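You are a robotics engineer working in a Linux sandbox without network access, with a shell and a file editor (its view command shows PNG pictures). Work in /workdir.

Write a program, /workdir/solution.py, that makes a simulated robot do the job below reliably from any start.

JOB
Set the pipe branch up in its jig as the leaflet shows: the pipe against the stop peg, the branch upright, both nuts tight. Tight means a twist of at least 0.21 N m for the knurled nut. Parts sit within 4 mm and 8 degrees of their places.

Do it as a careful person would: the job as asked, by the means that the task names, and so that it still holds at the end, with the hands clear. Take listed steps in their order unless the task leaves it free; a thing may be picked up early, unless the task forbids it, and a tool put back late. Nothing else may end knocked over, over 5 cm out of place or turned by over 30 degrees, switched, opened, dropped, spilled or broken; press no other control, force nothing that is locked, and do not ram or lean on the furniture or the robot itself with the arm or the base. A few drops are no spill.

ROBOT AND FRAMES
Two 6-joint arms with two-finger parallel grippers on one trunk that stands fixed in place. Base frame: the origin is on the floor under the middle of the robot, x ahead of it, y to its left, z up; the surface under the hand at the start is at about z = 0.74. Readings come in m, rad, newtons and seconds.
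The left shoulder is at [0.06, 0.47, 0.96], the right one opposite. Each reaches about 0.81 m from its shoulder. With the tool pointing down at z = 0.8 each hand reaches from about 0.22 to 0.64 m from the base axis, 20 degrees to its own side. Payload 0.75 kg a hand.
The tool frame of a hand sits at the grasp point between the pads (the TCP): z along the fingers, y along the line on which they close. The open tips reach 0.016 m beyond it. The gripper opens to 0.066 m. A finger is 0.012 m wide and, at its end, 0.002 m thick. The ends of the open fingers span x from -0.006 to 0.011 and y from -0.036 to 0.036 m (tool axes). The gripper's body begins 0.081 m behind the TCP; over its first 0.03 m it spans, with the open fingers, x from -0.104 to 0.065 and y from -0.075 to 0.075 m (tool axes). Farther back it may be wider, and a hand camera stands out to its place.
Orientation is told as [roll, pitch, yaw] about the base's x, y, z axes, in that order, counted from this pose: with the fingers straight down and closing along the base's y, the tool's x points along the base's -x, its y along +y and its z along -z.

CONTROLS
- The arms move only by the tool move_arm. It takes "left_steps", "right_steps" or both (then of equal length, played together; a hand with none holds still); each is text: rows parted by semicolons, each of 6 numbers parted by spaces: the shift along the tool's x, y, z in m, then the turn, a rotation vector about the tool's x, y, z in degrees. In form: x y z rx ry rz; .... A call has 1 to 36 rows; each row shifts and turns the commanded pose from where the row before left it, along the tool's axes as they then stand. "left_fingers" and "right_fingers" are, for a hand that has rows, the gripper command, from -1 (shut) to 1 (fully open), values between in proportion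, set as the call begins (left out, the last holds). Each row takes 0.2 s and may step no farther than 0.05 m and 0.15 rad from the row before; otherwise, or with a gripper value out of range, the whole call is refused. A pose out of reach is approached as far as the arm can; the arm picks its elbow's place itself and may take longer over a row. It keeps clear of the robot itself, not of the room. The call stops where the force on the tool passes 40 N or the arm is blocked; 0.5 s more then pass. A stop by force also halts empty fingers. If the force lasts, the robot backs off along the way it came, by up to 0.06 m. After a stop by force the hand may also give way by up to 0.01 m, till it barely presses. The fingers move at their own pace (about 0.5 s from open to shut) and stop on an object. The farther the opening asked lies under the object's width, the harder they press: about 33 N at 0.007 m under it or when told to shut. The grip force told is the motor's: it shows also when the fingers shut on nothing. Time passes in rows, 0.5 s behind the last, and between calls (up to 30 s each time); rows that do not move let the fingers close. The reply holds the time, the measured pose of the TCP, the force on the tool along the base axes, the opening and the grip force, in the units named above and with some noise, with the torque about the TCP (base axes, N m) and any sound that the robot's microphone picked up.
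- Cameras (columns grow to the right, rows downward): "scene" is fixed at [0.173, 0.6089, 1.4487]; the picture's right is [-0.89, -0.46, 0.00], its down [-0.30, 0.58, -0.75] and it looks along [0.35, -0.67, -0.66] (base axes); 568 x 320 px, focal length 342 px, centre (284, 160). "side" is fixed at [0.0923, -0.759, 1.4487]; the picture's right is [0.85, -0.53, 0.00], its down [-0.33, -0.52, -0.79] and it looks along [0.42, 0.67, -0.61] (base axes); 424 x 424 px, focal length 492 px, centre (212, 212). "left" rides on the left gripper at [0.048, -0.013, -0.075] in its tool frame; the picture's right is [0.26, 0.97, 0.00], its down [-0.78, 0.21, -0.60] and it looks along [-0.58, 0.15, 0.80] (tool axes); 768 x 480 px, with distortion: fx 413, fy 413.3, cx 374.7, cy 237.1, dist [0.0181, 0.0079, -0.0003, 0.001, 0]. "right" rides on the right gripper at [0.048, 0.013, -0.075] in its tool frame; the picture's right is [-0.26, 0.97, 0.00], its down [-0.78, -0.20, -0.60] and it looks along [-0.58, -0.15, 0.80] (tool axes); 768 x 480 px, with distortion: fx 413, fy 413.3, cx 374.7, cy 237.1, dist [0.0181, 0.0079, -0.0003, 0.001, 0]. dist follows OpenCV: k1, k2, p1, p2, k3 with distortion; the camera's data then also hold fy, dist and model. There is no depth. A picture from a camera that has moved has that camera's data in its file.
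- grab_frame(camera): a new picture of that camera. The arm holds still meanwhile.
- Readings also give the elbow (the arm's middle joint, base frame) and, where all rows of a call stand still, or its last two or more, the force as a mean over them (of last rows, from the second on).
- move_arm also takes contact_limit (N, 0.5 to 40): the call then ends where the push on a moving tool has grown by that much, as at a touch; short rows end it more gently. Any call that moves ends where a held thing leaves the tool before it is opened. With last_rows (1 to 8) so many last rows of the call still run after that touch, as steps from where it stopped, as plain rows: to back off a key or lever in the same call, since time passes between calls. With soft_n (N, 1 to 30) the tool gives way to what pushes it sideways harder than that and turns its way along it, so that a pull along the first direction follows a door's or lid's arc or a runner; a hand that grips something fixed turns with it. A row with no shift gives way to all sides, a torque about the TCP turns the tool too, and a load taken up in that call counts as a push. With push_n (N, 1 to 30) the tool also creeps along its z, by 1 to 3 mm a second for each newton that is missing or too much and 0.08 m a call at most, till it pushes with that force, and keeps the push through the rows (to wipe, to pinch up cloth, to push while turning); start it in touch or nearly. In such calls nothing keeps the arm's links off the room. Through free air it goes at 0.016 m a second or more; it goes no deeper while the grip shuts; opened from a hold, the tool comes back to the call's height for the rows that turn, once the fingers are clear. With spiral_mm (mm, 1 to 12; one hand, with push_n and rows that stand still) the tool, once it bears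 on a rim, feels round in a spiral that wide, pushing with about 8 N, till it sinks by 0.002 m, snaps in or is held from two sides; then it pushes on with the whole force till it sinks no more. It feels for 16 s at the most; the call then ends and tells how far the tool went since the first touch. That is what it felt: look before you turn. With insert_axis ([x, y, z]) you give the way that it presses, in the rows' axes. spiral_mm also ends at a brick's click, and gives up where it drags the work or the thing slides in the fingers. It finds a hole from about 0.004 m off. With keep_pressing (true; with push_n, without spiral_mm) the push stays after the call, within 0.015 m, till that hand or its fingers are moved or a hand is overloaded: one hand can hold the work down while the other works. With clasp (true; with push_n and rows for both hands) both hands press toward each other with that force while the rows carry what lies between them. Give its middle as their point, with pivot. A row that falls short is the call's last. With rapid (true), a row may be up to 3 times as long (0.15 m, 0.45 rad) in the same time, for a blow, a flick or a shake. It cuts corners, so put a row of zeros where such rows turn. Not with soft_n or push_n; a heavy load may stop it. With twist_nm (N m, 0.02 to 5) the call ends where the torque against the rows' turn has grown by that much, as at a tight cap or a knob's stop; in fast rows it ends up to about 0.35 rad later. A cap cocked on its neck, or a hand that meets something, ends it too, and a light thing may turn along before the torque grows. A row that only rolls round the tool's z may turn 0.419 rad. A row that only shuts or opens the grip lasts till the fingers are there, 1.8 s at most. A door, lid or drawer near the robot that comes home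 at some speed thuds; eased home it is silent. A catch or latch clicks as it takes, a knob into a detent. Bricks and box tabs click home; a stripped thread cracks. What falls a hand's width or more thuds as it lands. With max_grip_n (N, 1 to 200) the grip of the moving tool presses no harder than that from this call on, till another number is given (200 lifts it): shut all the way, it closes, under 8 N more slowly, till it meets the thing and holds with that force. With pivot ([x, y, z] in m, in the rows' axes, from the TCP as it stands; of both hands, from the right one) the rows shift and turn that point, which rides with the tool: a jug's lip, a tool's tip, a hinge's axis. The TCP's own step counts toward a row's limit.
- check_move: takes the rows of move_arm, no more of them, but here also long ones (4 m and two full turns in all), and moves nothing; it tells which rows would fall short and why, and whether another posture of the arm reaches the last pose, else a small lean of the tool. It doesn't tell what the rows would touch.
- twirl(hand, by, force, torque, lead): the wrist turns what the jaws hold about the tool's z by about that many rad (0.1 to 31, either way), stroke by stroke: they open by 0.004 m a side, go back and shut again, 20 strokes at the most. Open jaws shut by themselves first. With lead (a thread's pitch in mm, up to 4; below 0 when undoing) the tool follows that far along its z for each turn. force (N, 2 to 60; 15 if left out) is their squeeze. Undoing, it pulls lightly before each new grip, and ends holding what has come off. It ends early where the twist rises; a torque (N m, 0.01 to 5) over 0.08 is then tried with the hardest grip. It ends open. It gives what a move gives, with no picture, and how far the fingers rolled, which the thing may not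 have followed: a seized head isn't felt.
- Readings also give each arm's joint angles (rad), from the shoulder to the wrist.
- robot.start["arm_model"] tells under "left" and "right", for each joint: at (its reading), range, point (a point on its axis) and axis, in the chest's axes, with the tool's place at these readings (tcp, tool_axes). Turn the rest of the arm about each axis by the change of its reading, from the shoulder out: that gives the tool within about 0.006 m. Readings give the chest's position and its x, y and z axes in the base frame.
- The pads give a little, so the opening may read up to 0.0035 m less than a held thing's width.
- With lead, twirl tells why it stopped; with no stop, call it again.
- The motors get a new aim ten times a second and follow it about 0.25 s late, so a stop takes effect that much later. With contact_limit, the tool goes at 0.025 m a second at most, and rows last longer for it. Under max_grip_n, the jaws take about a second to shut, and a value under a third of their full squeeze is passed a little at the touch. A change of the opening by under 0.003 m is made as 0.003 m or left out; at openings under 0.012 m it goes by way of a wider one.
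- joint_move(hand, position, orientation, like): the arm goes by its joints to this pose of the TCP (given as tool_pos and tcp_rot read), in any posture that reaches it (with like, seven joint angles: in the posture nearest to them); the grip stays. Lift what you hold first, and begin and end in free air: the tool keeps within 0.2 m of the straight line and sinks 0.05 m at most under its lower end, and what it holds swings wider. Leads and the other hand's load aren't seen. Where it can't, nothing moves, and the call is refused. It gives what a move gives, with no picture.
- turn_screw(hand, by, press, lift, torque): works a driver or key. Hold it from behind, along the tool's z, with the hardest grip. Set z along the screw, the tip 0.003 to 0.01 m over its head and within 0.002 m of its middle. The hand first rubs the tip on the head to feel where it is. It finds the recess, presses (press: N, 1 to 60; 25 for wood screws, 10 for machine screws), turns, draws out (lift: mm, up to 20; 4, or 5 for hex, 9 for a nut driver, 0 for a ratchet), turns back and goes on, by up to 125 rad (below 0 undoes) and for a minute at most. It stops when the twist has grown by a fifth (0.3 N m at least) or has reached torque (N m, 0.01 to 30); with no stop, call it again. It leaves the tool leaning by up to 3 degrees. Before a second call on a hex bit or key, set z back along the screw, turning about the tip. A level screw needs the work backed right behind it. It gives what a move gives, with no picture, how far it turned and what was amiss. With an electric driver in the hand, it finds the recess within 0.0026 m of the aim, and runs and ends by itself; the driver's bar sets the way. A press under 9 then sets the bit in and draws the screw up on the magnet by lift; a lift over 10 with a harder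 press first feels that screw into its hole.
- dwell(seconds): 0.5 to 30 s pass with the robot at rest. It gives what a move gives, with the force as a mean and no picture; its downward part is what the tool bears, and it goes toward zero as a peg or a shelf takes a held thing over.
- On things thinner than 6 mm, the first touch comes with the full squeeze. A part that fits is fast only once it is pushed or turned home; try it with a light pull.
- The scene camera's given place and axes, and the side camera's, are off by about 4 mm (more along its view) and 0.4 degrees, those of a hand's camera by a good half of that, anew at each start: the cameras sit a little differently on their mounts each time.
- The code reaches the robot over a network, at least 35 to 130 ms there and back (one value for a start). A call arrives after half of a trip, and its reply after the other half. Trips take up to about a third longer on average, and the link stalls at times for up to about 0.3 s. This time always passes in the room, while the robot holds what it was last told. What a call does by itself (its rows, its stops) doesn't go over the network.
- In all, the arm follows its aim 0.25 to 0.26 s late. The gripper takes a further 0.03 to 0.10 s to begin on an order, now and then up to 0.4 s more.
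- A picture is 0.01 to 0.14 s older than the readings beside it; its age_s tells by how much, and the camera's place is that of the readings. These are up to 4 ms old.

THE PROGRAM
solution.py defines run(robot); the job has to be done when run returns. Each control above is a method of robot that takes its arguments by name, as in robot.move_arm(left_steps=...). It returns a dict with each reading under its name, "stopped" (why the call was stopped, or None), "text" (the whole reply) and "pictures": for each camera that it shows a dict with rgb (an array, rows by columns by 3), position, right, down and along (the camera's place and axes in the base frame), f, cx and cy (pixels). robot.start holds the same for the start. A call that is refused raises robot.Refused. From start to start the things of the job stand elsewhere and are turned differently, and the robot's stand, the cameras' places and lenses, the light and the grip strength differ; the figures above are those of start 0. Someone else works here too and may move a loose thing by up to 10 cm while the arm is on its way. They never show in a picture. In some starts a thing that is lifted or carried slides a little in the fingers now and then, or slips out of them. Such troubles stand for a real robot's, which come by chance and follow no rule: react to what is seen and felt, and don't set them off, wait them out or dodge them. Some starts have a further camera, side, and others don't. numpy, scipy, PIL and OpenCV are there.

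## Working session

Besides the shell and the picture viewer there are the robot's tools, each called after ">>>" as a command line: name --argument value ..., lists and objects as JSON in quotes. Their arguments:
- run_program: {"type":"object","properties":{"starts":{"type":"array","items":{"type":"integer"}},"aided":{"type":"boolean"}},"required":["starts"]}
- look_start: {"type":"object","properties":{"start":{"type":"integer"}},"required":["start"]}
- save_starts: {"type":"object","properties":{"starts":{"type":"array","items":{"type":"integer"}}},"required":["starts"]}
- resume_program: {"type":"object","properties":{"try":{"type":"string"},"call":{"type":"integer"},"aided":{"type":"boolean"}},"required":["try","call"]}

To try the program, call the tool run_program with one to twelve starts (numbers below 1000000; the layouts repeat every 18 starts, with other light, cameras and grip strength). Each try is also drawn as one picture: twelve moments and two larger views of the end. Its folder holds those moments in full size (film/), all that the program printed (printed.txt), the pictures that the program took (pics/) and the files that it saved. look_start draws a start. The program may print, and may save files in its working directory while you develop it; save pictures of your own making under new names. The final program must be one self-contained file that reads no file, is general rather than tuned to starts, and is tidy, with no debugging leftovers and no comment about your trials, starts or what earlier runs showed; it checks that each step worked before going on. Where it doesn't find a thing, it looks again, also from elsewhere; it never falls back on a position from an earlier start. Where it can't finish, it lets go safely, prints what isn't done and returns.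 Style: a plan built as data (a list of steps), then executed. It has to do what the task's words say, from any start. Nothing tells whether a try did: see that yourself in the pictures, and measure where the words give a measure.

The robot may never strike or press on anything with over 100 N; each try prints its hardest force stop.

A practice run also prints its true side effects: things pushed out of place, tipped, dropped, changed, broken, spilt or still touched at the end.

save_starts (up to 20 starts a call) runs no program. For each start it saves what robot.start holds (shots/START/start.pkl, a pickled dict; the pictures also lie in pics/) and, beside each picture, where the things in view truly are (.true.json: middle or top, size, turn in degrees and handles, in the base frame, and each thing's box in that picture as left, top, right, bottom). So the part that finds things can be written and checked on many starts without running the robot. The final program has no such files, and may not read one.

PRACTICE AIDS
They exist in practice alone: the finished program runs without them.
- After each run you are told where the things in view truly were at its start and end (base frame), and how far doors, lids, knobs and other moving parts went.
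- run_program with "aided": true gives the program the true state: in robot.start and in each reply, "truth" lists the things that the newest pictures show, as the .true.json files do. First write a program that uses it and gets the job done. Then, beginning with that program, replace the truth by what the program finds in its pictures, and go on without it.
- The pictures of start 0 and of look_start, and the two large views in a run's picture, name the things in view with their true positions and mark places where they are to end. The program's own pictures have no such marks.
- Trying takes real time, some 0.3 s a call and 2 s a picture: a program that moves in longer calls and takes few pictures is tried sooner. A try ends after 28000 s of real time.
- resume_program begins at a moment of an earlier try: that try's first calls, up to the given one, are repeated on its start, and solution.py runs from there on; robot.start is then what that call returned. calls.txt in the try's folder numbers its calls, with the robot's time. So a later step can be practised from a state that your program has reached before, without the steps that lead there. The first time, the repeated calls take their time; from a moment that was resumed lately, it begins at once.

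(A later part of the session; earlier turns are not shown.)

```bash
cd /workdir; cat src/25_belief.py src/30_vision.py src/45_view.py
```

```text
# ---------------------------------------------------------------- what is believed

def doubt(millimetres, degrees, frame=np.eye(4)):
    """The covariance of a small step, told by its spreads in a frame."""
    sizes = np.r_[np.broadcast_to(millimetres, 3) * MM, np.broadcast_to(degrees, 3) * DEG]
    return adjoint(frame) @ np.diag(sizes ** 2) @ adjoint(frame).T


@dataclass(eq=False)
class Guess:
    """A pose, or six joint offsets, with its place in the belief."""
    value: np.ndarray
    index: slice


class Belief:
    """A Kalman filter over the small errors of all guesses.

    A measured step depends on them through links: pairs of a guess and a 6 x 6 matrix.
    """

    def __init__(self):
        self.guesses = []
        self.cov = np.zeros((0, 0))

    def add(self, value, spread):
        guess = Guess(value, slice(len(self.cov), len(self.cov) + 6))
        self.guesses.append(guess)
        self.cov = np.pad(self.cov, (0, 6))
        self.fade(guess, 0, spread)
        return guess

    def fade(self, guess, kept, spread):
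        """Keeps only a share of what is known of a guess's error, and adds new doubt."""
        self.cov[guess.index] *= kept
        self.cov[:, guess.index] *= kept
        self.cov[guess.index, guess.index] += spread

    def reset(self, guess, value, spread):
        guess.value = value
        self.fade(guess, 0, spread)

    def slope(self, links):
        out = np.zeros((6, len(self.cov)))
        for guess, matrix in links:
            out[:, guess.index] += matrix
        return out

    def spread(self, links):
        slope = self.slope(links)
        return slope @ self.cov @ slope.T

    def learn(self, links, info, pull):
        slope = self.slope(links)
        shared = self.cov @ slope.T
        gain = shared @ np.linalg.inv(np.eye(6) + info @ slope @ shared)
        change = gain @ pull
        self.cov = self.cov - gain @ info @ shared.T
        self.cov = (self.cov + self.cov.T) / 2
        for guess in self.guesses:
            step = change[guess.index]
            guess.value = guess.value + step if guess.value.ndim == 1 else guess.value @ nudge(step)

# ---------------------------------------------------------------- pictures

class Picture:
    """One camera picture, with its lens."""

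    def __init__(self, data):
        self.rgb = data["rgb"]
        self.size = np.array(self.rgb.shape[1::-1])
        self.focal = np.array([data["f"], data.get("fy", data["f"])])
        self.centre = np.array([data["cx"], data["cy"]])
        self.dist = np.array(data.get("dist", np.zeros(5)), float)
        axes = Rotation.from_matrix(np.array([data["right"], data["down"], data["along"]]).T)
        self.told = pose(axes.as_matrix(), data["position"])
        tone = cv2.GaussianBlur(100 * np.sqrt((self.rgb.astype(np.float32) + 12) / 255), (0, 0), 0.8)
        self.slopes = [cv2.Sobel(tone, cv2.CV_32F, *d, scale=1 / 8) for d in ((1, 0), (0, 1))]
        self.grain = float(np.median(np.linalg.norm(self.slopes[0][::4, ::4], axis=2))) + 0.05
        self.fingers = []
        self.open_view = np.ones(self.rgb.shape[:2], np.uint8)

    @cached_property
    def colours(self):
        """Log red and log blue against green, and log brightness."""
        log = np.log(cv2.GaussianBlur(self.rgb.astype(np.float32), (0, 0), 1.0) + 8)
        return np.dstack([log[..., 0] - log[..., 1], log[..., 2] - log[..., 1], log.mean(2)]).astype(np.float16)

    def cover(self, hulls, seen_at):
        """Notes the hand's own fingers, convex solids whose frame lies at seen_at before the camera."""
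        for hull in hulls:
            self.fingers.append(hull.faces @ inverse(seen_at))
            p = carry(seen_at, hull.corners)
            pixels = p[:, :2] / np.maximum(p[:, 2:], 3 * MM) * self.focal + self.centre
            cv2.fillConvexPoly(self.open_view, cv2.convexHull(np.rint(pixels).astype(np.int32)), 0)
        self.open_view = cv2.erode(self.open_view, np.ones((7, 7), np.uint8))

    def sees(self, p):
        """Which points in the camera's frame are in the picture and not behind a finger."""
        seen = self.shows(self.project(p))
        for faces in self.fingers:
            rate = p @ faces[:, :3].T + 1e-12
            reach = (0.6 * MM - faces[:, 3]) / rate
            enter = np.where(rate < 0, reach, 0).max(1)
            leave = np.where(rate > 0, reach, 1).min(1)
            seen &= enter > np.minimum(leave, 1)
        return seen

    def project(self, p):
        """Pixels of points in the camera's frame; far outside where they can't be seen."""
        depth = np.maximum(p[..., 2], 1e-4)
        x, y = p[..., 0] / depth, p[..., 1] / depth
        k1, k2, p1, p2, k3 = self.dist
        r2 = np.minimum(x * x + y * y, 3)
        gain = 1 + r2 * (k1 + r2 * (k2 + r2 * k3))
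        u = x * gain + 2 * p1 * x * y + p2 * (r2 + 2 * x * x)
        v = y * gain + 2 * p2 * x * y + p1 * (r2 + 2 * y * y)
        return np.where(p[..., 2:] > 0.01, np.stack([u, v], -1) * self.focal + self.centre, -1e4)

    def shows(self, pixels, border=3):
        return ((pixels > border) & (pixels < self.size - 1 - border)).all(-1)

    def edge_strength(self, pixels, normals, offsets):
        """How clearly the picture has an edge across each normal, at these offsets along it."""
        across = along = 0
        tangents = normals[:, ::-1] * [1, -1]
        for aside in (-1.3, 0, 1.3):
            at = (pixels + aside * tangents)[:, None] + offsets[:, None] * normals[:, None]
            gx, gy = (cv2.remap(s, at.astype(np.float32), None, cv2.INTER_LINEAR) for s in self.slopes)
            across = across + gx * normals[:, None, :1] + gy * normals[:, None, 1:]
            along = along + gx * tangents[:, None, :1] + gy * tangents[:, None, 1:]
        across, along = (np.linalg.norm(g, axis=2) / (3 * self.grain) for g in (across, along))
        return across, across ** 2 / (across ** 2 + 5 * along ** 2 + 1e-6)


@dataclass
class Trace:
    """The visible edge points of a shape in a picture."""
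    points: np.ndarray
    pixels: np.ndarray
    normals: np.ndarray
    edge: np.ndarray
    slope: np.ndarray       # pixels along the normal for a small step of the shape in its own frame


def trace(picture, shape, seen_at, screens=(), spacing=4.0):
    """seen_at is the shape's pose in the camera's frame; screens are (shape, pose) that may hide it."""
    eye = inverse(seen_at)[:3, 3]
    points, tangents, edge = shape.edges(eye)
    pixels = picture.project(carry(seen_at, points))
    way = (picture.project(carry(seen_at, points + tangents * 1e-4)) - pixels) * 10
    length = np.linalg.norm(way, axis=1)
    keep = picture.shows(pixels) & (length > 0.2)
    count = np.floor(np.cumsum(np.where(keep, length, 0)) / spacing)
    keep = np.flatnonzero(keep & (np.diff(count, prepend=-1) > 0))
    keep = keep[picture.sees(carry(seen_at, points[keep])) & (shape.bored(points[keep]) < 0.1 * MM)]
    keep = keep[~shape.hides(points[keep], eye)]
    nearer = points + 3 * MM * unit(eye - points)       # where two things touch, neither hides the other's edge
    for screen, at in screens:
        keep = keep[~screen.hides(carry(inverse(at) @ seen_at, nearer[keep]), inverse(at)[:3, 3])]
    points, pixels, normals = points[keep], pixels[keep], unit(way[keep])[:, ::-1] * [1, -1]
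    moved = picture.project(carry(seen_at, points[:, None] + 1e-5 * np.eye(3))) - pixels[:, None]
    pull = (moved * normals[:, None]).sum(2) / 1e-5
    return Trace(points, pixels, normals, edge[keep], np.c_[pull, np.cross(points, pull)])


def edge_peaks(picture, traced, reach):
    """The likeliest edges along each normal: their offsets and how much each counts."""
    offsets = np.arange(-reach - 1, reach + 1.1, 0.5)
    strength, aligned = picture.edge_strength(traced.pixels, traced.normals, offsets)
    before, here, after = strength[:, :-4], strength[:, 2:-2], strength[:, 4:]
    peak = (here >= strength[:, 1:-3]) & (here > strength[:, 3:-1]) & (here > before) & (here > after)
    offset = offsets[2:-2] + 0.5 * (before - after) / np.minimum(before + after - 2 * here, -1e-6)
    clear = np.maximum(here - 1, 0)
    weight = peak * aligned[:, 2:-2] * clear / (clear + 3)
    best = np.argsort(-weight, axis=1)[:, :min(6, 2 + reach // 3)]
    return np.take_along_axis(np.where(peak, offset, 0), best, 1), np.take_along_axis(weight, best, 1)


@dataclass
class Fit:
    """Where a shape lies in the camera's frame, and how well the picture tells it."""
    at: np.ndarray
    step: np.ndarray        # the step from the guess, in the shape's frame
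    info: np.ndarray        # information from the picture about that step, ...
    pull: np.ndarray        # ... and info times the step that the picture alone would take
    support: float          # mean weight of the edges found under the shape's edge points
    count: int
    score: float

    @property
    def good(self):
        return self.count >= 20 and self.support > 0.3

    @property
    def plain(self):
        return self.count >= 50 and self.support > 0.4


CLUTTER = 0.12      # the weight of the edges that chance puts near a point
PAR = 0.8           # what a point has to score to speak for a fit


def converge(slope, offset, weight, share, starts, widths):
    """Draws trial steps (in standard deviations) onto the edges through ever narrower windows."""
    steps = starts
    for width in widths:
        miss = offset - (steps @ slope.T)[..., None]
        near = weight * np.exp(-0.5 * (miss / width) ** 2)
        total = near.sum(2)
        aim = (near * offset).sum(2) / (total + 1e-9)
        trust = share * total / (total + CLUTTER) / width ** 2
        info = (slope.T * trust[:, None]) @ slope + np.eye(slope.shape[1])
        steps = np.linalg.solve(info, ((trust * aim) @ slope)[..., None])[..., 0]
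    score = (share * (np.log1p(total / CLUTTER) - PAR)).sum(1) - 0.5 * (steps ** 2).sum(1)
    best = score.argmax()
    return steps[best], trust[best], aim[best], total[best], score[best]


def trial_steps(slope, offset, weight, share, start, reach):
    """The most promising of many steps along the directions that move the outline most."""
    _, sizes, ways = np.linalg.svd(slope / np.sqrt(len(slope)), full_matrices=False)
    ways = ways[:4][sizes[:4] > 0.8]
    if not len(ways):
        return start[None]
    draws = np.random.default_rng(0).normal(size=(min(40 * 5 ** len(ways), 3000), len(ways)))
    steps = start + 1.2 * draws @ ways
    few = np.arange(0, len(slope), 1 + len(slope) // 250)
    width = np.clip(sizes[0] / 5, 1.2, 3)
    grid = np.arange(-reach - 8, reach + 9)
    near = weight[few, None] * np.exp(-0.5 * ((grid[:, None] - offset[few, None]) / width) ** 2)
    table = (share[few, None] * len(slope) / len(few)) * np.log1p(near.max(2) / (2 * CLUTTER))
    column = np.clip(np.rint(steps @ slope[few].T) - grid[0], 0, len(grid) - 1).astype(int)
    score = table[np.arange(len(few)), column].sum(1) - 0.5 * (steps ** 2).sum(1)
    return np.vstack([start, steps[np.argsort(-score)[:11]]])


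def fit(picture, shape, guess, spread, screens=(), start=np.zeros(6), rounds=3):
    """Fits a shape to the picture's edges.

    guess is its pose in the camera's frame and spread the covariance
    of the step that may be needed from there; the search begins at the step start.
    """
    values, vectors = np.linalg.eigh(spread)
    root = (vectors * np.sqrt(np.maximum(values, 0)))[:, values > 1e-14]
    step = np.linalg.pinv(root) @ start
    for number in range(rounds):
        at = guess @ nudge(root @ step)
        traces = trace(picture, shape, at, screens)
        if len(traces.edge) < 8:
            return Fit(guess, np.zeros(6), np.zeros((6, 6)), np.zeros(6), 0.0, 0, 0.0)
        slope = traces.slope @ root
        blur = np.percentile(np.linalg.norm(slope, axis=1), 80)
        fine = np.hypot(0.65, shape.roughness * np.median(np.linalg.norm(traces.slope[:, :3], axis=1)))
        reach = int(np.clip(3 * blur, 1, (42, 5, 1)[min(number, 2)]) + 4 * fine + 0.5)
        offset, weight = edge_peaks(picture, traces, reach)
        share = 1 / (1 + 0.08 * np.bincount(traces.edge)[traces.edge])
        starts, widths = step[None], [1.4 * fine, 1.15 * fine, fine, fine]
        offset = offset + (slope @ step)[:, None]
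        if number == 0:
            starts = trial_steps(slope, offset, weight, share, step, reach)
        if number < 2:
            widths = [w for w in (3.0, 2.4, 1.9, 1.5, 1.2) if widths[0] < w < min(blur + 0.5, reach / 4)] + widths
        step, trust, aim, found, score = converge(slope, offset, weight, share, starts, widths)
    weighted = traces.slope.T * trust
    return Fit(guess @ nudge(root @ step), root @ step, weighted @ traces.slope, weighted @ aim,
               float(np.minimum(found, 1).mean()), len(found), float(score))


# ---------------------------------------------------------------- looking

FIT_TRUST = 0.4     # neighbouring edge points share their errors


class View:
    """A picture from a hand's camera, with the posture in which it was taken."""

    def __init__(self, arm, data):
        self.arm, self.opening = arm, arm.opening
        self.picture = Picture(data)
        self.joints = arm.backward(self.picture.told @ inverse(arm.told_mount))
        self.picture.cover(finger_hulls(arm.opening), inverse(arm.mount.value))
        self.resume()

    def resume(self):
        """Makes this the view that the belief about the arm speaks of."""
        self.arm.arrive(self.joints)
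        self.camera = self.arm.hand @ self.arm.mount.value
        return self

    def links(self, place):
        """How the errors of the arm make a thing at this place in the world seem to move."""
        arm, back = self.arm, inverse(place)
        joints = self.joints + arm.offsets.value
        tool = arm.base.value @ arm.forward(joints)
        return [(arm.base, -adjoint(back @ arm.base.value)),
                (arm.offsets, -adjoint(back @ tool) @ arm.jacobian(joints)),
                (arm.slack, -adjoint(back @ tool @ arm.slack.value)),
                (arm.mount, -adjoint(back @ self.camera))]

    def match(self, shape, seen_at, spread, screens=(), tries=1):
        """Fits a shape within a spread, from other starts too while the fit is poor."""
        back = inverse(self.camera)
        screens = [(other, back @ at) for other, at in screens]
        rng = np.random.default_rng(tries)
        best = fit(self.picture, shape, seen_at, spread, screens)
        for _ in range(tries - 1):
            if best.support > 0.5:
                break
            start = rng.multivariate_normal(np.zeros(6), spread, check_valid="ignore")
            best = max(best, fit(self.picture, shape, seen_at, spread, screens, start), key=lambda f: f.score)
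        return best

    def learn(self, links, found, plainly=False):
        if found.plain if plainly else found.good:
            self.arm.belief.learn(links, FIT_TRUST * found.info, FIT_TRUST * found.pull)
            self.camera = self.arm.hand @ self.arm.mount.value
        return found

    def check_mount(self):
        """Learns from the fingers' edges how the camera sits on the hand."""
        mount = self.arm.mount
        links = [(mount, -adjoint(mount.value))]
        hulls, self.picture.fingers = self.picture.fingers, []
        found = self.match(finger_tips(self.opening), inverse(mount.value), self.arm.belief.spread(links))
        self.picture.fingers = hulls
        return self.learn(links, found)

    def check_jig(self, screens=(), tries=1):
        """Learns from the jig where the camera is."""
        links = self.links(np.eye(4))
        return self.learn(links, self.match(JIG, inverse(self.camera), self.arm.belief.spread(links), screens, tries))

    def discover_jig(self, start):
        """Moves the guesses by a first, long step to the jig, without growing surer of them."""
        belief = self.arm.belief
        unsure, links = belief.cov, self.links(np.eye(4))
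        found = self.learn(links, fit(self.picture, JIG, inverse(self.camera), belief.spread(links), start=start))
        belief.cov = unsure
        return found

    def check_part(self, part, screens=(), tries=1):
        """Learns where a part is, on the table or in this hand; beside a load, only from a plain fit."""
        if part is self.arm.load:
            seen_at = inverse(self.arm.mount.value) @ part.guess.value
            links = [(part.guess, np.eye(6)), (self.arm.mount, -adjoint(inverse(seen_at)))]
        else:
            seen_at = inverse(self.camera) @ part.at
            links = [(part.guess, np.eye(6)), *self.links(part.at)]
        found = self.match(part.kind.shape, seen_at, self.arm.belief.spread(links), screens, tries)
        return self.learn(links, found, plainly=self.arm.load is not None)

    def try_pose(self, shape, at, spread, screens=()):
        """Fits a shape near a pose and learns nothing."""
        return self.match(shape, inverse(self.camera) @ at, spread + self.arm.belief.spread(self.links(at)), screens)
```

```bash
cd /workdir; cat src/40_arm.py src/50_search.py
```

```text
# ---------------------------------------------------------------- the arms

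UPPER_ARM, ELBOW_BEND, FOREARM, HAND = 0.30585, 11.227 * DEG, 0.3, 0.1998
SHOULDER = np.array([0.06, 0.47, 0.96])
TOOL_DOWN = pose(np.diag([-1.0, 1.0, -1.0]))
JOINTS_LOW = np.array([-0.9, -1.2, 0.52, -2.6, 0.17, -2.97])
JOINTS_HIGH = np.array([1.9, 1.19, 2.75, 2.6, 2.1, 2.97])
OFFSET_SPREAD = np.array([1.0, 0.6, 0.6, 2.5, 1.3, 4.5]) * DEG
SLACK = doubt(0.6, 0.15, at_mm(z=-100))
# Forces on the tool that the joints' friction alone does not explain: a light push, a firm one, and a block.
LIGHT, FIRM, BLOCKED = 5.5, 16, np.array([24, 24, 12])
# Near full stretch a small move of the elbow needs the shoulder to turn back through its wide band of friction.
ALL_JOINTS, BUT_ELBOW = [0, 1, 2, 3, 4, 5], [0, 1, 3, 4, 5]


class Trouble(Exception):
    """Something did not go as planned."""


def burdens(q, mass):
    """Measures of how hard the arm's weight and a load of so many kg pull on the shoulder and on the elbow."""
    _, shoulder, elbow, forearm, wrist, _ = np.moveaxis(q, -1, 0)
    slope = shoulder + elbow
    upper, fore = UPPER_ARM * np.sin(shoulder + ELBOW_BEND), FOREARM * np.sin(slope)
    hand = HAND * (np.cos(wrist) * np.sin(slope) + np.sin(wrist) * np.cos(forearm) * np.cos(slope))
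    return upper + 0.56 * fore + 0.19 * hand + 0.69 * mass * (upper + fore + hand), mass * (fore + hand)


def reserve(q, mass):
    """By how much more the shoulder's command may lead it in a lift before its motor has no more to give."""
    return 0.063 - 0.092 * burdens(q, mass)[0]


class Arm:
    """One arm. Its joints are told as they read, its poses as they truly are in the world."""

    def __init__(self, robot, name, belief, base):
        self.robot, self.name, self.belief, self.base = robot, name, belief, base
        self.sign = 1 if name == "right" else -1
        self.shoulder = SHOULDER * [1, -self.sign, 1]
        self.offsets = belief.add(np.zeros(6), np.diag(OFFSET_SPREAD ** 2))
        self.slack = belief.add(np.eye(4), SLACK)
        self.joints = None
        self.read(robot.start)
        self.command, self.aim = self.joints, self.told      # what it was last told, in its joints and as a pose
        self.told_mount = inverse(self.told) @ Picture(robot.start["pictures"][name]).told
        self.mount = belief.add(self.told_mount, doubt([2, 2, 3.5], 0.25))
        self.wood = None            # the colour of the table in its camera
        self.calibrated = False
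        self.load = None            # the part that the fingers hold, ...
        self.width = WIDEST         # ... and its width between them

    # kinematics

    def frames(self, q):
        """The frames of the six joints and of the tool, in the base frame."""
        s = self.sign
        waist = shift(*self.shoulder) @ rot_z(s * q[0])
        elbow = waist @ rot_y(q[1] + ELBOW_BEND) @ shift(z=UPPER_ARM) @ rot_y(q[2] - ELBOW_BEND - np.pi / 2)
        wrist = elbow @ shift(FOREARM) @ rot_x(s * q[3])
        tool = wrist @ rot_y(q[4]) @ rot_x(s * q[5]) @ shift(HAND) @ rot_y(np.pi / 2)
        return waist, elbow, wrist, tool

    def forward(self, q):
        return self.frames(q)[-1]

    def jacobian(self, q):
        """The step of the tool, in its own frame, for a small turn of each joint."""
        waist, elbow, wrist, tool = self.frames(q)
        axes = ((waist, 5, self.sign), (waist, 4, 1), (elbow, 4, 1), (wrist, 3, self.sign), (wrist, 4, 1),
                (tool, 5, self.sign))
        return np.array([sign * adjoint(inverse(tool) @ frame)[:, k] for frame, k, sign in axes]).T

    def backward(self, tools):
        """The joints that put the tool at these poses in the base frame; NaN out of reach."""
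        rot = tools[..., :3, :3]
        x, y, z = np.moveaxis(tools[..., :3, 3] - HAND * rot[..., 2] - self.shoulder, -1, 0)
        cosine = (x * x + y * y + z * z - UPPER_ARM ** 2 - FOREARM ** 2) / (2 * UPPER_ARM * FOREARM)
        bend = np.arccos(np.where(abs(cosine) <= 1, cosine, np.nan))
        waist = np.arctan2(y, x)
        upper = np.arctan2(np.hypot(x, y), z) - np.arctan2(FOREARM * np.sin(bend), UPPER_ARM + FOREARM * cosine)
        slope = upper + bend
        along = np.stack([np.sin(slope) * np.cos(waist), np.sin(slope) * np.sin(waist), np.cos(slope)], -1)
        aside = np.stack([-np.sin(waist), np.cos(waist), 0 * waist], -1)
        n = np.stack([along, aside, np.cross(along, aside)], -2) @ rot
        return np.stack([self.sign * waist, upper - ELBOW_BEND, bend + ELBOW_BEND,
                         self.sign * np.arctan2(n[..., 1, 2], -n[..., 2, 2]), np.arccos(np.clip(n[..., 0, 2], -1, 1)),
                         self.sign * np.arctan2(n[..., 0, 1], -n[..., 0, 0])], -1)

    def joints_for(self, hands):
        return self.backward(inverse(self.base.value) @ hands @ inverse(self.slack.value)) - self.offsets.value

    def hand_at(self, joints):
        return self.base.value @ self.forward(joints + self.offsets.value) @ self.slack.value

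    @property
    def hand(self):
        return self.hand_at(self.joints)

    def outwards(self, point):
        """The level way from the shoulder to a point of the world."""
        return (point - carry(self.base.value, self.shoulder)) * [1, 1, 0]

    def room(self, hands):
        """How far the joints stay inside their working range at these poses; below zero outside."""
        q = self.joints_for(hands)
        return np.nan_to_num(np.minimum(q - JOINTS_LOW, JOINTS_HIGH - q).min(-1), nan=-1)

    @property
    def mass(self):
        return self.load.kind.mass if self.load else 0.0

    def leads(self, q):
        """How far each joint's command leads it while it turns down, and up, against friction and gravity."""
        shoulder, elbow = burdens(q, self.mass)
        return 1e-3 * np.array([[-3, -13 - 92 * shoulder, -14.5 - 27 * elbow, -3.5, -5, -3.5],
                                [3, 7 - 31 * shoulder, 0.5 - 27 * elbow, 4, 4, 4.5]])

    # readings

    def read(self, reply):
        key = self.name + "_"
        rot = Rotation.from_euler("xyz", reply[key + "tcp_rot"]).as_matrix()
        self.told = pose(rot, reply[key + "tool_pos"]) @ TOOL_DOWN
        self.opening = reply[key + "gripper_width"]
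        self.force = np.array(reply[key + "force"])
        self.moment = np.array(reply[key + "moment"])
        self.arrive(np.delete(reply[key + "joint angles"], 2))

    @property
    def gripping(self):
        return -5 * MM < self.opening - self.width < 3 * MM

    def arrive(self, joints):
        """Takes on a new posture, in which less is known of the arm's slack."""
        if self.joints is not None:
            kept = np.exp(-np.sqrt(np.abs(joints - self.joints).max() / 0.3))
            self.slack.value = nudge(kept * step_of(self.slack.value))
            self.belief.fade(self.slack, kept, (1 - kept ** 2) * SLACK)
        self.joints = joints

    # motion

    def send(self, path, fingers=None, **options):
        """Commands a path of joints, a row for each; returns why it was stopped, if it was."""
        if fingers is not None:
            options[self.name + "_fingers"] = float(np.clip(2 * fingers / WIDEST - 1, -1, 1))
        for first in range(0, len(path), 36):
            rows, aim = [], self.aim
            for command in path[first:first + 36]:
                step = step_of(inverse(aim) @ self.forward(command))
                row = np.r_[step[:3].round(4), (step[3:] / DEG).round(2)]
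                aim = aim @ nudge(row * [1, 1, 1, DEG, DEG, DEG])
                rows.append(" ".join(f"{value:.4f}" for value in row))
            try:
                reply = self.robot.move_arm(**{self.name + "_steps": "; ".join(rows)}, **options)
            except self.robot.Refused as refusal:
                return str(refusal)
            stopped = self.accept(reply, command, aim)
            if stopped:
                self.settle()
                return stopped
        return None

    def order(self, command):
        """Commands a nearby posture outright, free of the small errors that rows add up."""
        aim = self.forward(command)
        angles = Rotation.from_matrix((aim @ TOOL_DOWN)[:3, :3]).as_euler("xyz")
        reply = self.robot.joint_move(hand=self.name, position=aim[:3, 3].tolist(), orientation=angles.tolist(),
                                      like=np.insert(command, 2, 0).tolist())
        return self.accept(reply, command, aim)

    def accept(self, reply, command, aim):
        self.read(reply)
        stopped = reply["stopped"]
        if not stopped and ("out of reach" in reply["text"] or (self.told - aim)[2, 3] > 0.03):
            stopped = "it does not get where it is told to"
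        self.command, self.aim = (self.joints, self.told) if stopped else (command, aim)
        return stopped

    def settle(self):
        """Gives the arm a known command that keeps it where it is."""
        with suppress(self.robot.Refused):
            self.order(self.joints + self.leads(self.joints).mean(0))

    def check(self, stopped):
        if stopped:
            raise Trouble(f"the {self.name} arm was stopped: {stopped}")

    def move(self, path, **options):
        self.check(self.send(path, **options))

    def set_fingers(self, opening):
        self.move([self.command] * 4, fingers=opening)

    @property
    def lag(self):
        """From the tool to where it is commanded to be."""
        return (self.aim - self.told)[:3, 3]

    # long moves

    def commands_for(self, path):
        """The commands that lead the joints along a path."""
        if np.isnan(path).any():
            raise Trouble("the way is out of reach")
        commands = [self.command]
        lead, moved = self.command - self.joints, np.zeros(6)
        for before, joints in zip([self.joints, *path], path):
            moved = np.clip(moved + joints - before, -0.005, 0.005)
            down, up = self.leads(joints)
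            lead = np.where(moved > 0.003, up, np.where(moved < -0.003, down, np.clip(lead, down, up)))
            commands.append(joints + lead)
        return np.array(commands)

    def rows_for(self, a, b, pace):
        step = step_of(inverse(self.forward(a)) @ self.forward(b))
        return max(np.linalg.norm(step[:3]) / pace, np.linalg.norm(step[3:]) / min(0.13, 6 * pace + 0.02),
                   np.abs(b - a).max() / 0.2, (a - b)[1] / max(2 * reserve(a - self.leads(a)[0], self.mass), 0.006))

    def paced(self, path, pace):
        """Rows for a path of the joints that start and stop softly, at a pace in metres a row."""
        commands = self.commands_for(path)
        length = np.r_[0, np.cumsum([self.rows_for(a, b, pace) + 1e-6 for a, b in zip(commands, commands[1:])])]
        count = int(length[-1] + 2.7)
        steps = np.minimum(np.minimum(np.arange(1, count + 1), np.arange(count, 0, -1) - 0.3) / 2, 1)
        marks = np.cumsum(steps) / steps.sum() * length[-1]
        return np.array([np.interp(marks, length, column) for column in commands.T]).T

    def path_through(self, stops):
        """Straight in the joints from each posture to the next."""
        return np.vstack([np.linspace(a, b, int(np.abs(b - a).max() / 0.04) + 5)[1:]
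                          for a, b in zip([self.joints, *stops], stops)])

    def swing(self, stops, **options):
        self.move(self.paced(self.path_through(stops), 0.035), **options)

    def glide(self, goal, pace=0.015):
        """Takes the hand straight to a pose."""
        start = self.hand
        step = step_of(inverse(start) @ goal)
        count = int(max(np.linalg.norm(step[:3]) / 0.004, np.linalg.norm(step[3:]) / 0.03)) + 1
        hands = np.array([start @ nudge(step * (k + 1) / count) for k in range(count)])
        self.move(self.paced(self.joints_for(hands), pace))

    def lift(self, height, pace=0.01):
        goal = shift(z=height) @ self.hand
        for _ in range(3):
            self.glide(goal, pace)
            if (goal - self.hand)[2, 3] < 0.35 * height:
                return
        raise Trouble(f"the {self.name} arm cannot lift its load")

    def circle(self, hand, axis, first, last, fingers, pace=0.015, **options):
        """Sets the fingers, then takes a pose of the hand round an upright axis from one angle to another."""
        angles = np.linspace(first, last, int(abs(last - first) / 0.04) + 2)[1:]
        path = self.paced(self.joints_for(np.array([about(axis, angle) @ hand for angle in angles])), pace)
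        return self.send(np.vstack([self.command, self.command, path]), fingers, **options)

    def hover(self, goal, height, aside=np.zeros(3)):
        """Takes the hand so far above and aside of a nearby pose that it can get there without the elbow."""
        joints = self.joints_for(goal) - self.dip(height) + self.turns_for(PINCH[:3, 3], aside)
        try:
            stopped = self.order(self.commands_for([joints])[-1])
        except self.robot.Refused:
            stopped = self.send(self.paced([joints], 0.01))
        self.check(stopped)

    # small moves, of a point key that is given in the hand's frame

    def slope(self, key):
        """How the point shifts and the hand turns in the world for a small turn of each joint."""
        return adjoint(pose(self.hand[:3, :3]) @ shift(*-key)) @ self.jacobian(self.joints + self.offsets.value)

    def turns_for(self, key, way, twist=np.zeros(3), joints=BUT_ELBOW):
        """The turns of some joints that shift the point that way, and twist the hand as far as they can."""
        weights, turns = np.repeat([1, 0.03], 3), np.zeros(6)
        turns[joints] = np.linalg.lstsq(weights[:, None] * self.slope(key)[:, joints], weights * np.r_[way, twist])[0]
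        return turns

    def dip(self, depth):
        """The turn of the shoulder that lowers the hand so far."""
        return np.eye(6)[1] * depth / np.hypot(*(self.told[:3, 3] - self.shoulder)[:2])

    def miss(self, goal, key, twisting=False):
        """How far the hand is aside of a pose and above it, and the turns that would leave only a dip to it."""
        hand = self.hand
        turns = self.turns_for(key, carry(goal, key) - carry(hand, key), step_of(goal @ inverse(hand))[3:] * twisting)
        height, turns[1] = turns[1] / self.dip(1)[1], 0
        return np.linalg.norm(self.slope(key)[:2] @ turns), height, turns

    def inch(self, turns):
        """Turns the joints' command slowly."""
        step = self.jacobian(self.joints) @ turns
        count = int(max(np.linalg.norm(step[:3]) / (1.2 * MM), np.linalg.norm(step[3:]) / 0.006)) + 1
        self.move(np.linspace(self.command, self.command + turns, count + 1)[1:])

    def lower(self, depth, turns):
        """Dips the hand while other joints turn, first taking up what the shoulder's friction would swallow."""
        idle = (self.joints + self.leads(self.joints)[1] - self.command)[1] - 0.008
        self.inch(turns + self.dip(depth) + np.eye(6)[1] * max(idle, 0) * (depth > 0))

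    def push(self, key, way, joints=BUT_ELBOW):
        self.inch(self.turns_for(key, way, joints=joints))

    def stir(self, key, radius):
        """Takes the command once round a level circle, and back to its middle."""
        angles = np.linspace(0, 2.5 * np.pi, 21)[1:]
        reach = radius * np.minimum(np.minimum(np.arange(1, 21), np.arange(19, -1, -1)) / 3, 1)
        self.move([self.command + self.turns_for(key, carry(rot_z(a), (r, 0, 0))) for r, a in zip(reach, angles)])

    def creep(self, goal, key, within, above=0.0):
        """Lines the hand up over a pose and lowers it till it is so far above, in small steps."""
        free_lag = self.lag
        for count in range(16):
            aside, height, turns = self.miss(goal, key, count < 2)
            height -= above
            held_back = np.hypot(*(self.lag - free_lag)[:2]) > 8 * MM
            if (aside < within or held_back) and height < within + 0.3 * above + 0.4 * MM:
                return
            if (np.r_[np.abs(self.force[:2]), self.force[2]] > BLOCKED).any():
                raise Trouble(f"something is in the way of the {self.name} hand")
            on_line = aside < 2 * within + 0.25 * height
            depth = np.clip(0.7 * height + 0.3 * MM, 0, 6 * MM) * on_line
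            self.lower(depth, 0.85 * turns * (aside > 0.7 * within))


# ---------------------------------------------------------------- finding things by their colour

# Colours are told against the table's wood, as Picture.colours gives them.
HUES = {"wood": (0, 0), "orange": (0.56, -0.55), "red": (0.9, 0.28), "grey": (-0.16, 0.3), "brass": (0.07, -0.42),
        "blue": (-0.6, 0.74), "brown": (0.15, -0.06)}
TINTS = {"orange": ("orange", -3, 3), "red": ("red", -3, 3), "brass": ("brass", -3, 3), "blue": ("blue", -3, 3),
         "grey": ("grey", -3, 0.25), "dark": ("grey", -3, -0.2), "light": ("grey", -0.55, 3), "wood": ("wood", -3, 3)}
WORK_AREA = np.array([[-0.29, -0.54], [0.33, 0.48]])


def wood_colour(views):
    colours = np.vstack([v.picture.colours[::4, ::4][v.picture.open_view[::4, ::4] > 0] for v in views], dtype=np.float32)
    return np.median(colours[(colours[:, 0] - colours[:, 1] > 0.25) & (colours[:, 2] > 3.7)], axis=0)


def tinted(view, tint):
    """How far each pixel of a view has a tint."""
    hue, darkest, lightest = TINTS[tint]
    colours = view.picture.colours - view.arm.wood
    near = {name: 1 / ((colours[..., 0] - a) ** 2 + (colours[..., 1] - b) ** 2 + 0.003) ** 3
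            for name, (a, b) in HUES.items()}
    shade = np.clip(np.minimum(colours[..., 2] - darkest, lightest - colours[..., 2]) / 0.3 + 0.5, 0, 1)
    return near[hue] / sum(near.values()) * shade


class Stain:
    """How much of a tint a set of views shows at points of the world, but for known bodies."""

    def __init__(self, views, tint, known=(), trim=1):
        self.views, self.masks = views, []
        for view in views:
            seen = view.picture.open_view.copy()
            for shape, at in known:
                pixels = view.picture.project(carry(inverse(view.camera) @ at, shape.skin))
                if pixels.min() > -1e4:
                    outline = cv2.convexHull(np.rint(pixels).astype(np.int32))
                    cv2.fillConvexPoly(seen, outline, 0)
                    cv2.polylines(seen, [outline], True, 0, 9)
            mask = cv2.erode(tinted(view, tint), np.ones((trim, trim), np.uint8))
            self.masks.append(np.dstack([mask * seen, seen]).astype(np.float32))

    def counts(self, points):
        """For each point, how many views show the tint there and how many show the point at all."""
        total = 0
        for view, mask in zip(self.views, self.masks):
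            pixels = view.picture.project(carry(inverse(view.camera), points)).astype(np.float32)
            total = total + cv2.remap(mask, pixels, None, cv2.INTER_NEAREST)
        return total[..., 0], total[..., 1]

    def share(self, points):
        showing, seen = self.counts(points)
        return showing / (seen + 0.2)


def laid(spots, points):
    """The points as they lie at each of the spots (x, y, heading)."""
    c, s = np.cos(spots[:, 2:]), np.sin(spots[:, 2:])
    x, y, z = points.T
    return np.stack([spots[:, :1] + c * x - s * y, spots[:, 1:2] + s * x + c * y, z + 0 * c], -1)


def climb(score, spots, reach, count):
    """Takes the best spots that lie apart and improves each by trial; returns them with their scores."""
    rng = np.random.default_rng(0)
    picked = []
    for spot in spots[np.argsort(-score(spots))[:300]]:
        if len(picked) < count and all(np.hypot(*(spot - other)[:2]) > 2.5 * reach[0] for other in picked):
            picked.append(spot)
    picked = np.array(picked)
    for width in (1, 0.7, 0.5, 0.3, 0.2):
        trials = picked[:, None] + width * np.vstack([np.zeros(3), rng.normal(size=(24, 3))]) * reach
        scores = score(trials.reshape(-1, 3)).reshape(len(picked), -1)
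        picked = trials[np.arange(len(picked)), scores.argmax(1)]
    return picked, scores.max(1)


def plate_step(view):
    """The step that lays the jig's plate over the blue patch in a view, and how well it then covers it."""
    stain = Stain([view], "blue")
    top = JIG.skin[np.abs(JIG.skin[:, 2] - PLATE_TOP * MM) < 1.5 * MM]
    top = some(top, 250)

    def score(spots):
        blue, seen = stain.counts(laid(spots, top))
        return (2 * blue - seen).mean(1)

    spots = np.random.default_rng(0).uniform(-1, 1, (3000, 3)) * [0.15, 0.2, 0.25]
    spots, scores = climb(score, spots, np.array([0.012, 0.012, 0.08]), 4)
    x, y, angle = spots[scores.argmax()]
    return np.array([x, y, 0, 0, 0, angle]), scores.max()


def table_grid(area, step):
    return np.stack(np.meshgrid(*(np.arange(a, b, step) for a, b in area.T), indexing="ij"), -1)


def filling(stain, kind, rest, spots):
    """How well the tint fills a part, resting like this at each of the spots, and ends round it."""
    inside, halo = some(carry(rest, kind.shape.skin), 60), carry(rest, kind.shape.halo)
    halo = some(halo[halo[:, 2] > inside[:, 2].min()], 60)
    return stain.share(laid(spots, inside)).mean(1) - stain.share(laid(spots, halo)).mean(1)


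def likely_poses(stain, kind, rest, area, count):
    """Poses in the area, with their scores, at which a part that rests like this would explain the tint."""
    middle = carry(rest, kind.shape.middle)
    cells = table_grid(area, 6 * MM)
    cells = some(cells[stain.share(np.dstack([cells, np.full(cells.shape[:2], middle[2])])) > 0.4], 500)
    if not len(cells):
        return []
    headings = np.arange(1 if lean(rest) % np.pi < 0.1 and np.ptp(kind.shape.box[:, :2], axis=0).std() < MM else 12)
    spots = np.array([(*(cell - carry(rot_z(a), middle)[:2]), a) for cell in cells for a in headings * 30 * DEG])
    spots, scores = climb(partial(filling, stain, kind, rest), spots, np.array([0.005, 0.005, 0.15 * (len(headings) > 1)]), count)
    return [(value, shift(x, y) @ rot_z(angle) @ rest) for (x, y, angle), value in zip(spots, scores)]


# ---------------------------------------------------------------- what stands on the table

MAP_AREA = np.array([[-0.36, -0.66], [0.45, 0.6]])
CELL = 3 * MM
CELLS = table_grid(MAP_AREA, CELL)


class Ground:
    """A map of how high things stand on the table."""

    def __init__(self, heights):
        self.heights, self.widened = heights.astype(np.float32), {}

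    @staticmethod
    def cells(points):
        index = np.rint((points[..., :2] - MAP_AREA[0]) / CELL).astype(int)
        return tuple(np.clip(index[..., k], 0, CELLS.shape[k] - 1) for k in (0, 1))

    @classmethod
    def of_bodies(cls, bodies):
        heights = np.zeros(CELLS.shape[:2])
        for shape, at in bodies:
            points = carry(at, shape.skin)
            np.maximum.at(heights, cls.cells(points), points[:, 2])
        return cls(heights)

    @classmethod
    def of_views(cls, views, known, top=0.27):
        """Whatever is not table in any view is taken to stand there, as high as that goes on."""
        bare = Stain(views, "wood", known, trim=5)
        heights = np.zeros(CELLS.shape[:2])
        standing = np.ones(heights.shape, bool)
        for z in np.r_[np.arange(0.002, 0.06, 0.005), np.arange(0.06, top, 0.015)]:
            if not standing.any():
                break
            points = np.c_[CELLS[standing], np.full(standing.sum(), z)]
            points = np.resize(points, (len(points) // 1000 + 1, 1000, 3))
            free, seen = (c.ravel()[:standing.sum()] for c in bare.counts(points))
            standing[standing] = (free < 0.5 + 0.1 * seen) & (seen > (0.5 if z < 0.1 else -1))
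            heights[standing] = z
        return cls(cv2.medianBlur(heights.astype(np.float32), 3))

    def wider(self, margin):
        if margin not in self.widened:
            size = 2 * round(margin / CELL) + 1
            self.widened[margin] = cv2.dilate(self.heights, cv2.getStructuringElement(cv2.MORPH_ELLIPSE, (size, size)))
        return self.widened[margin]

    def plus(self, other):
        return Ground(np.maximum(self.heights, other.heights))

    def without(self, body):
        return Ground(self.heights * (Ground.of_bodies([body]).wider(12 * MM) == 0))

    def depth(self, points, margin):
        """How deep the lowest of each row of points lies in the ground, widened by a margin."""
        return (self.wider(margin)[self.cells(points)] - points[..., 2]).max(-1)
```

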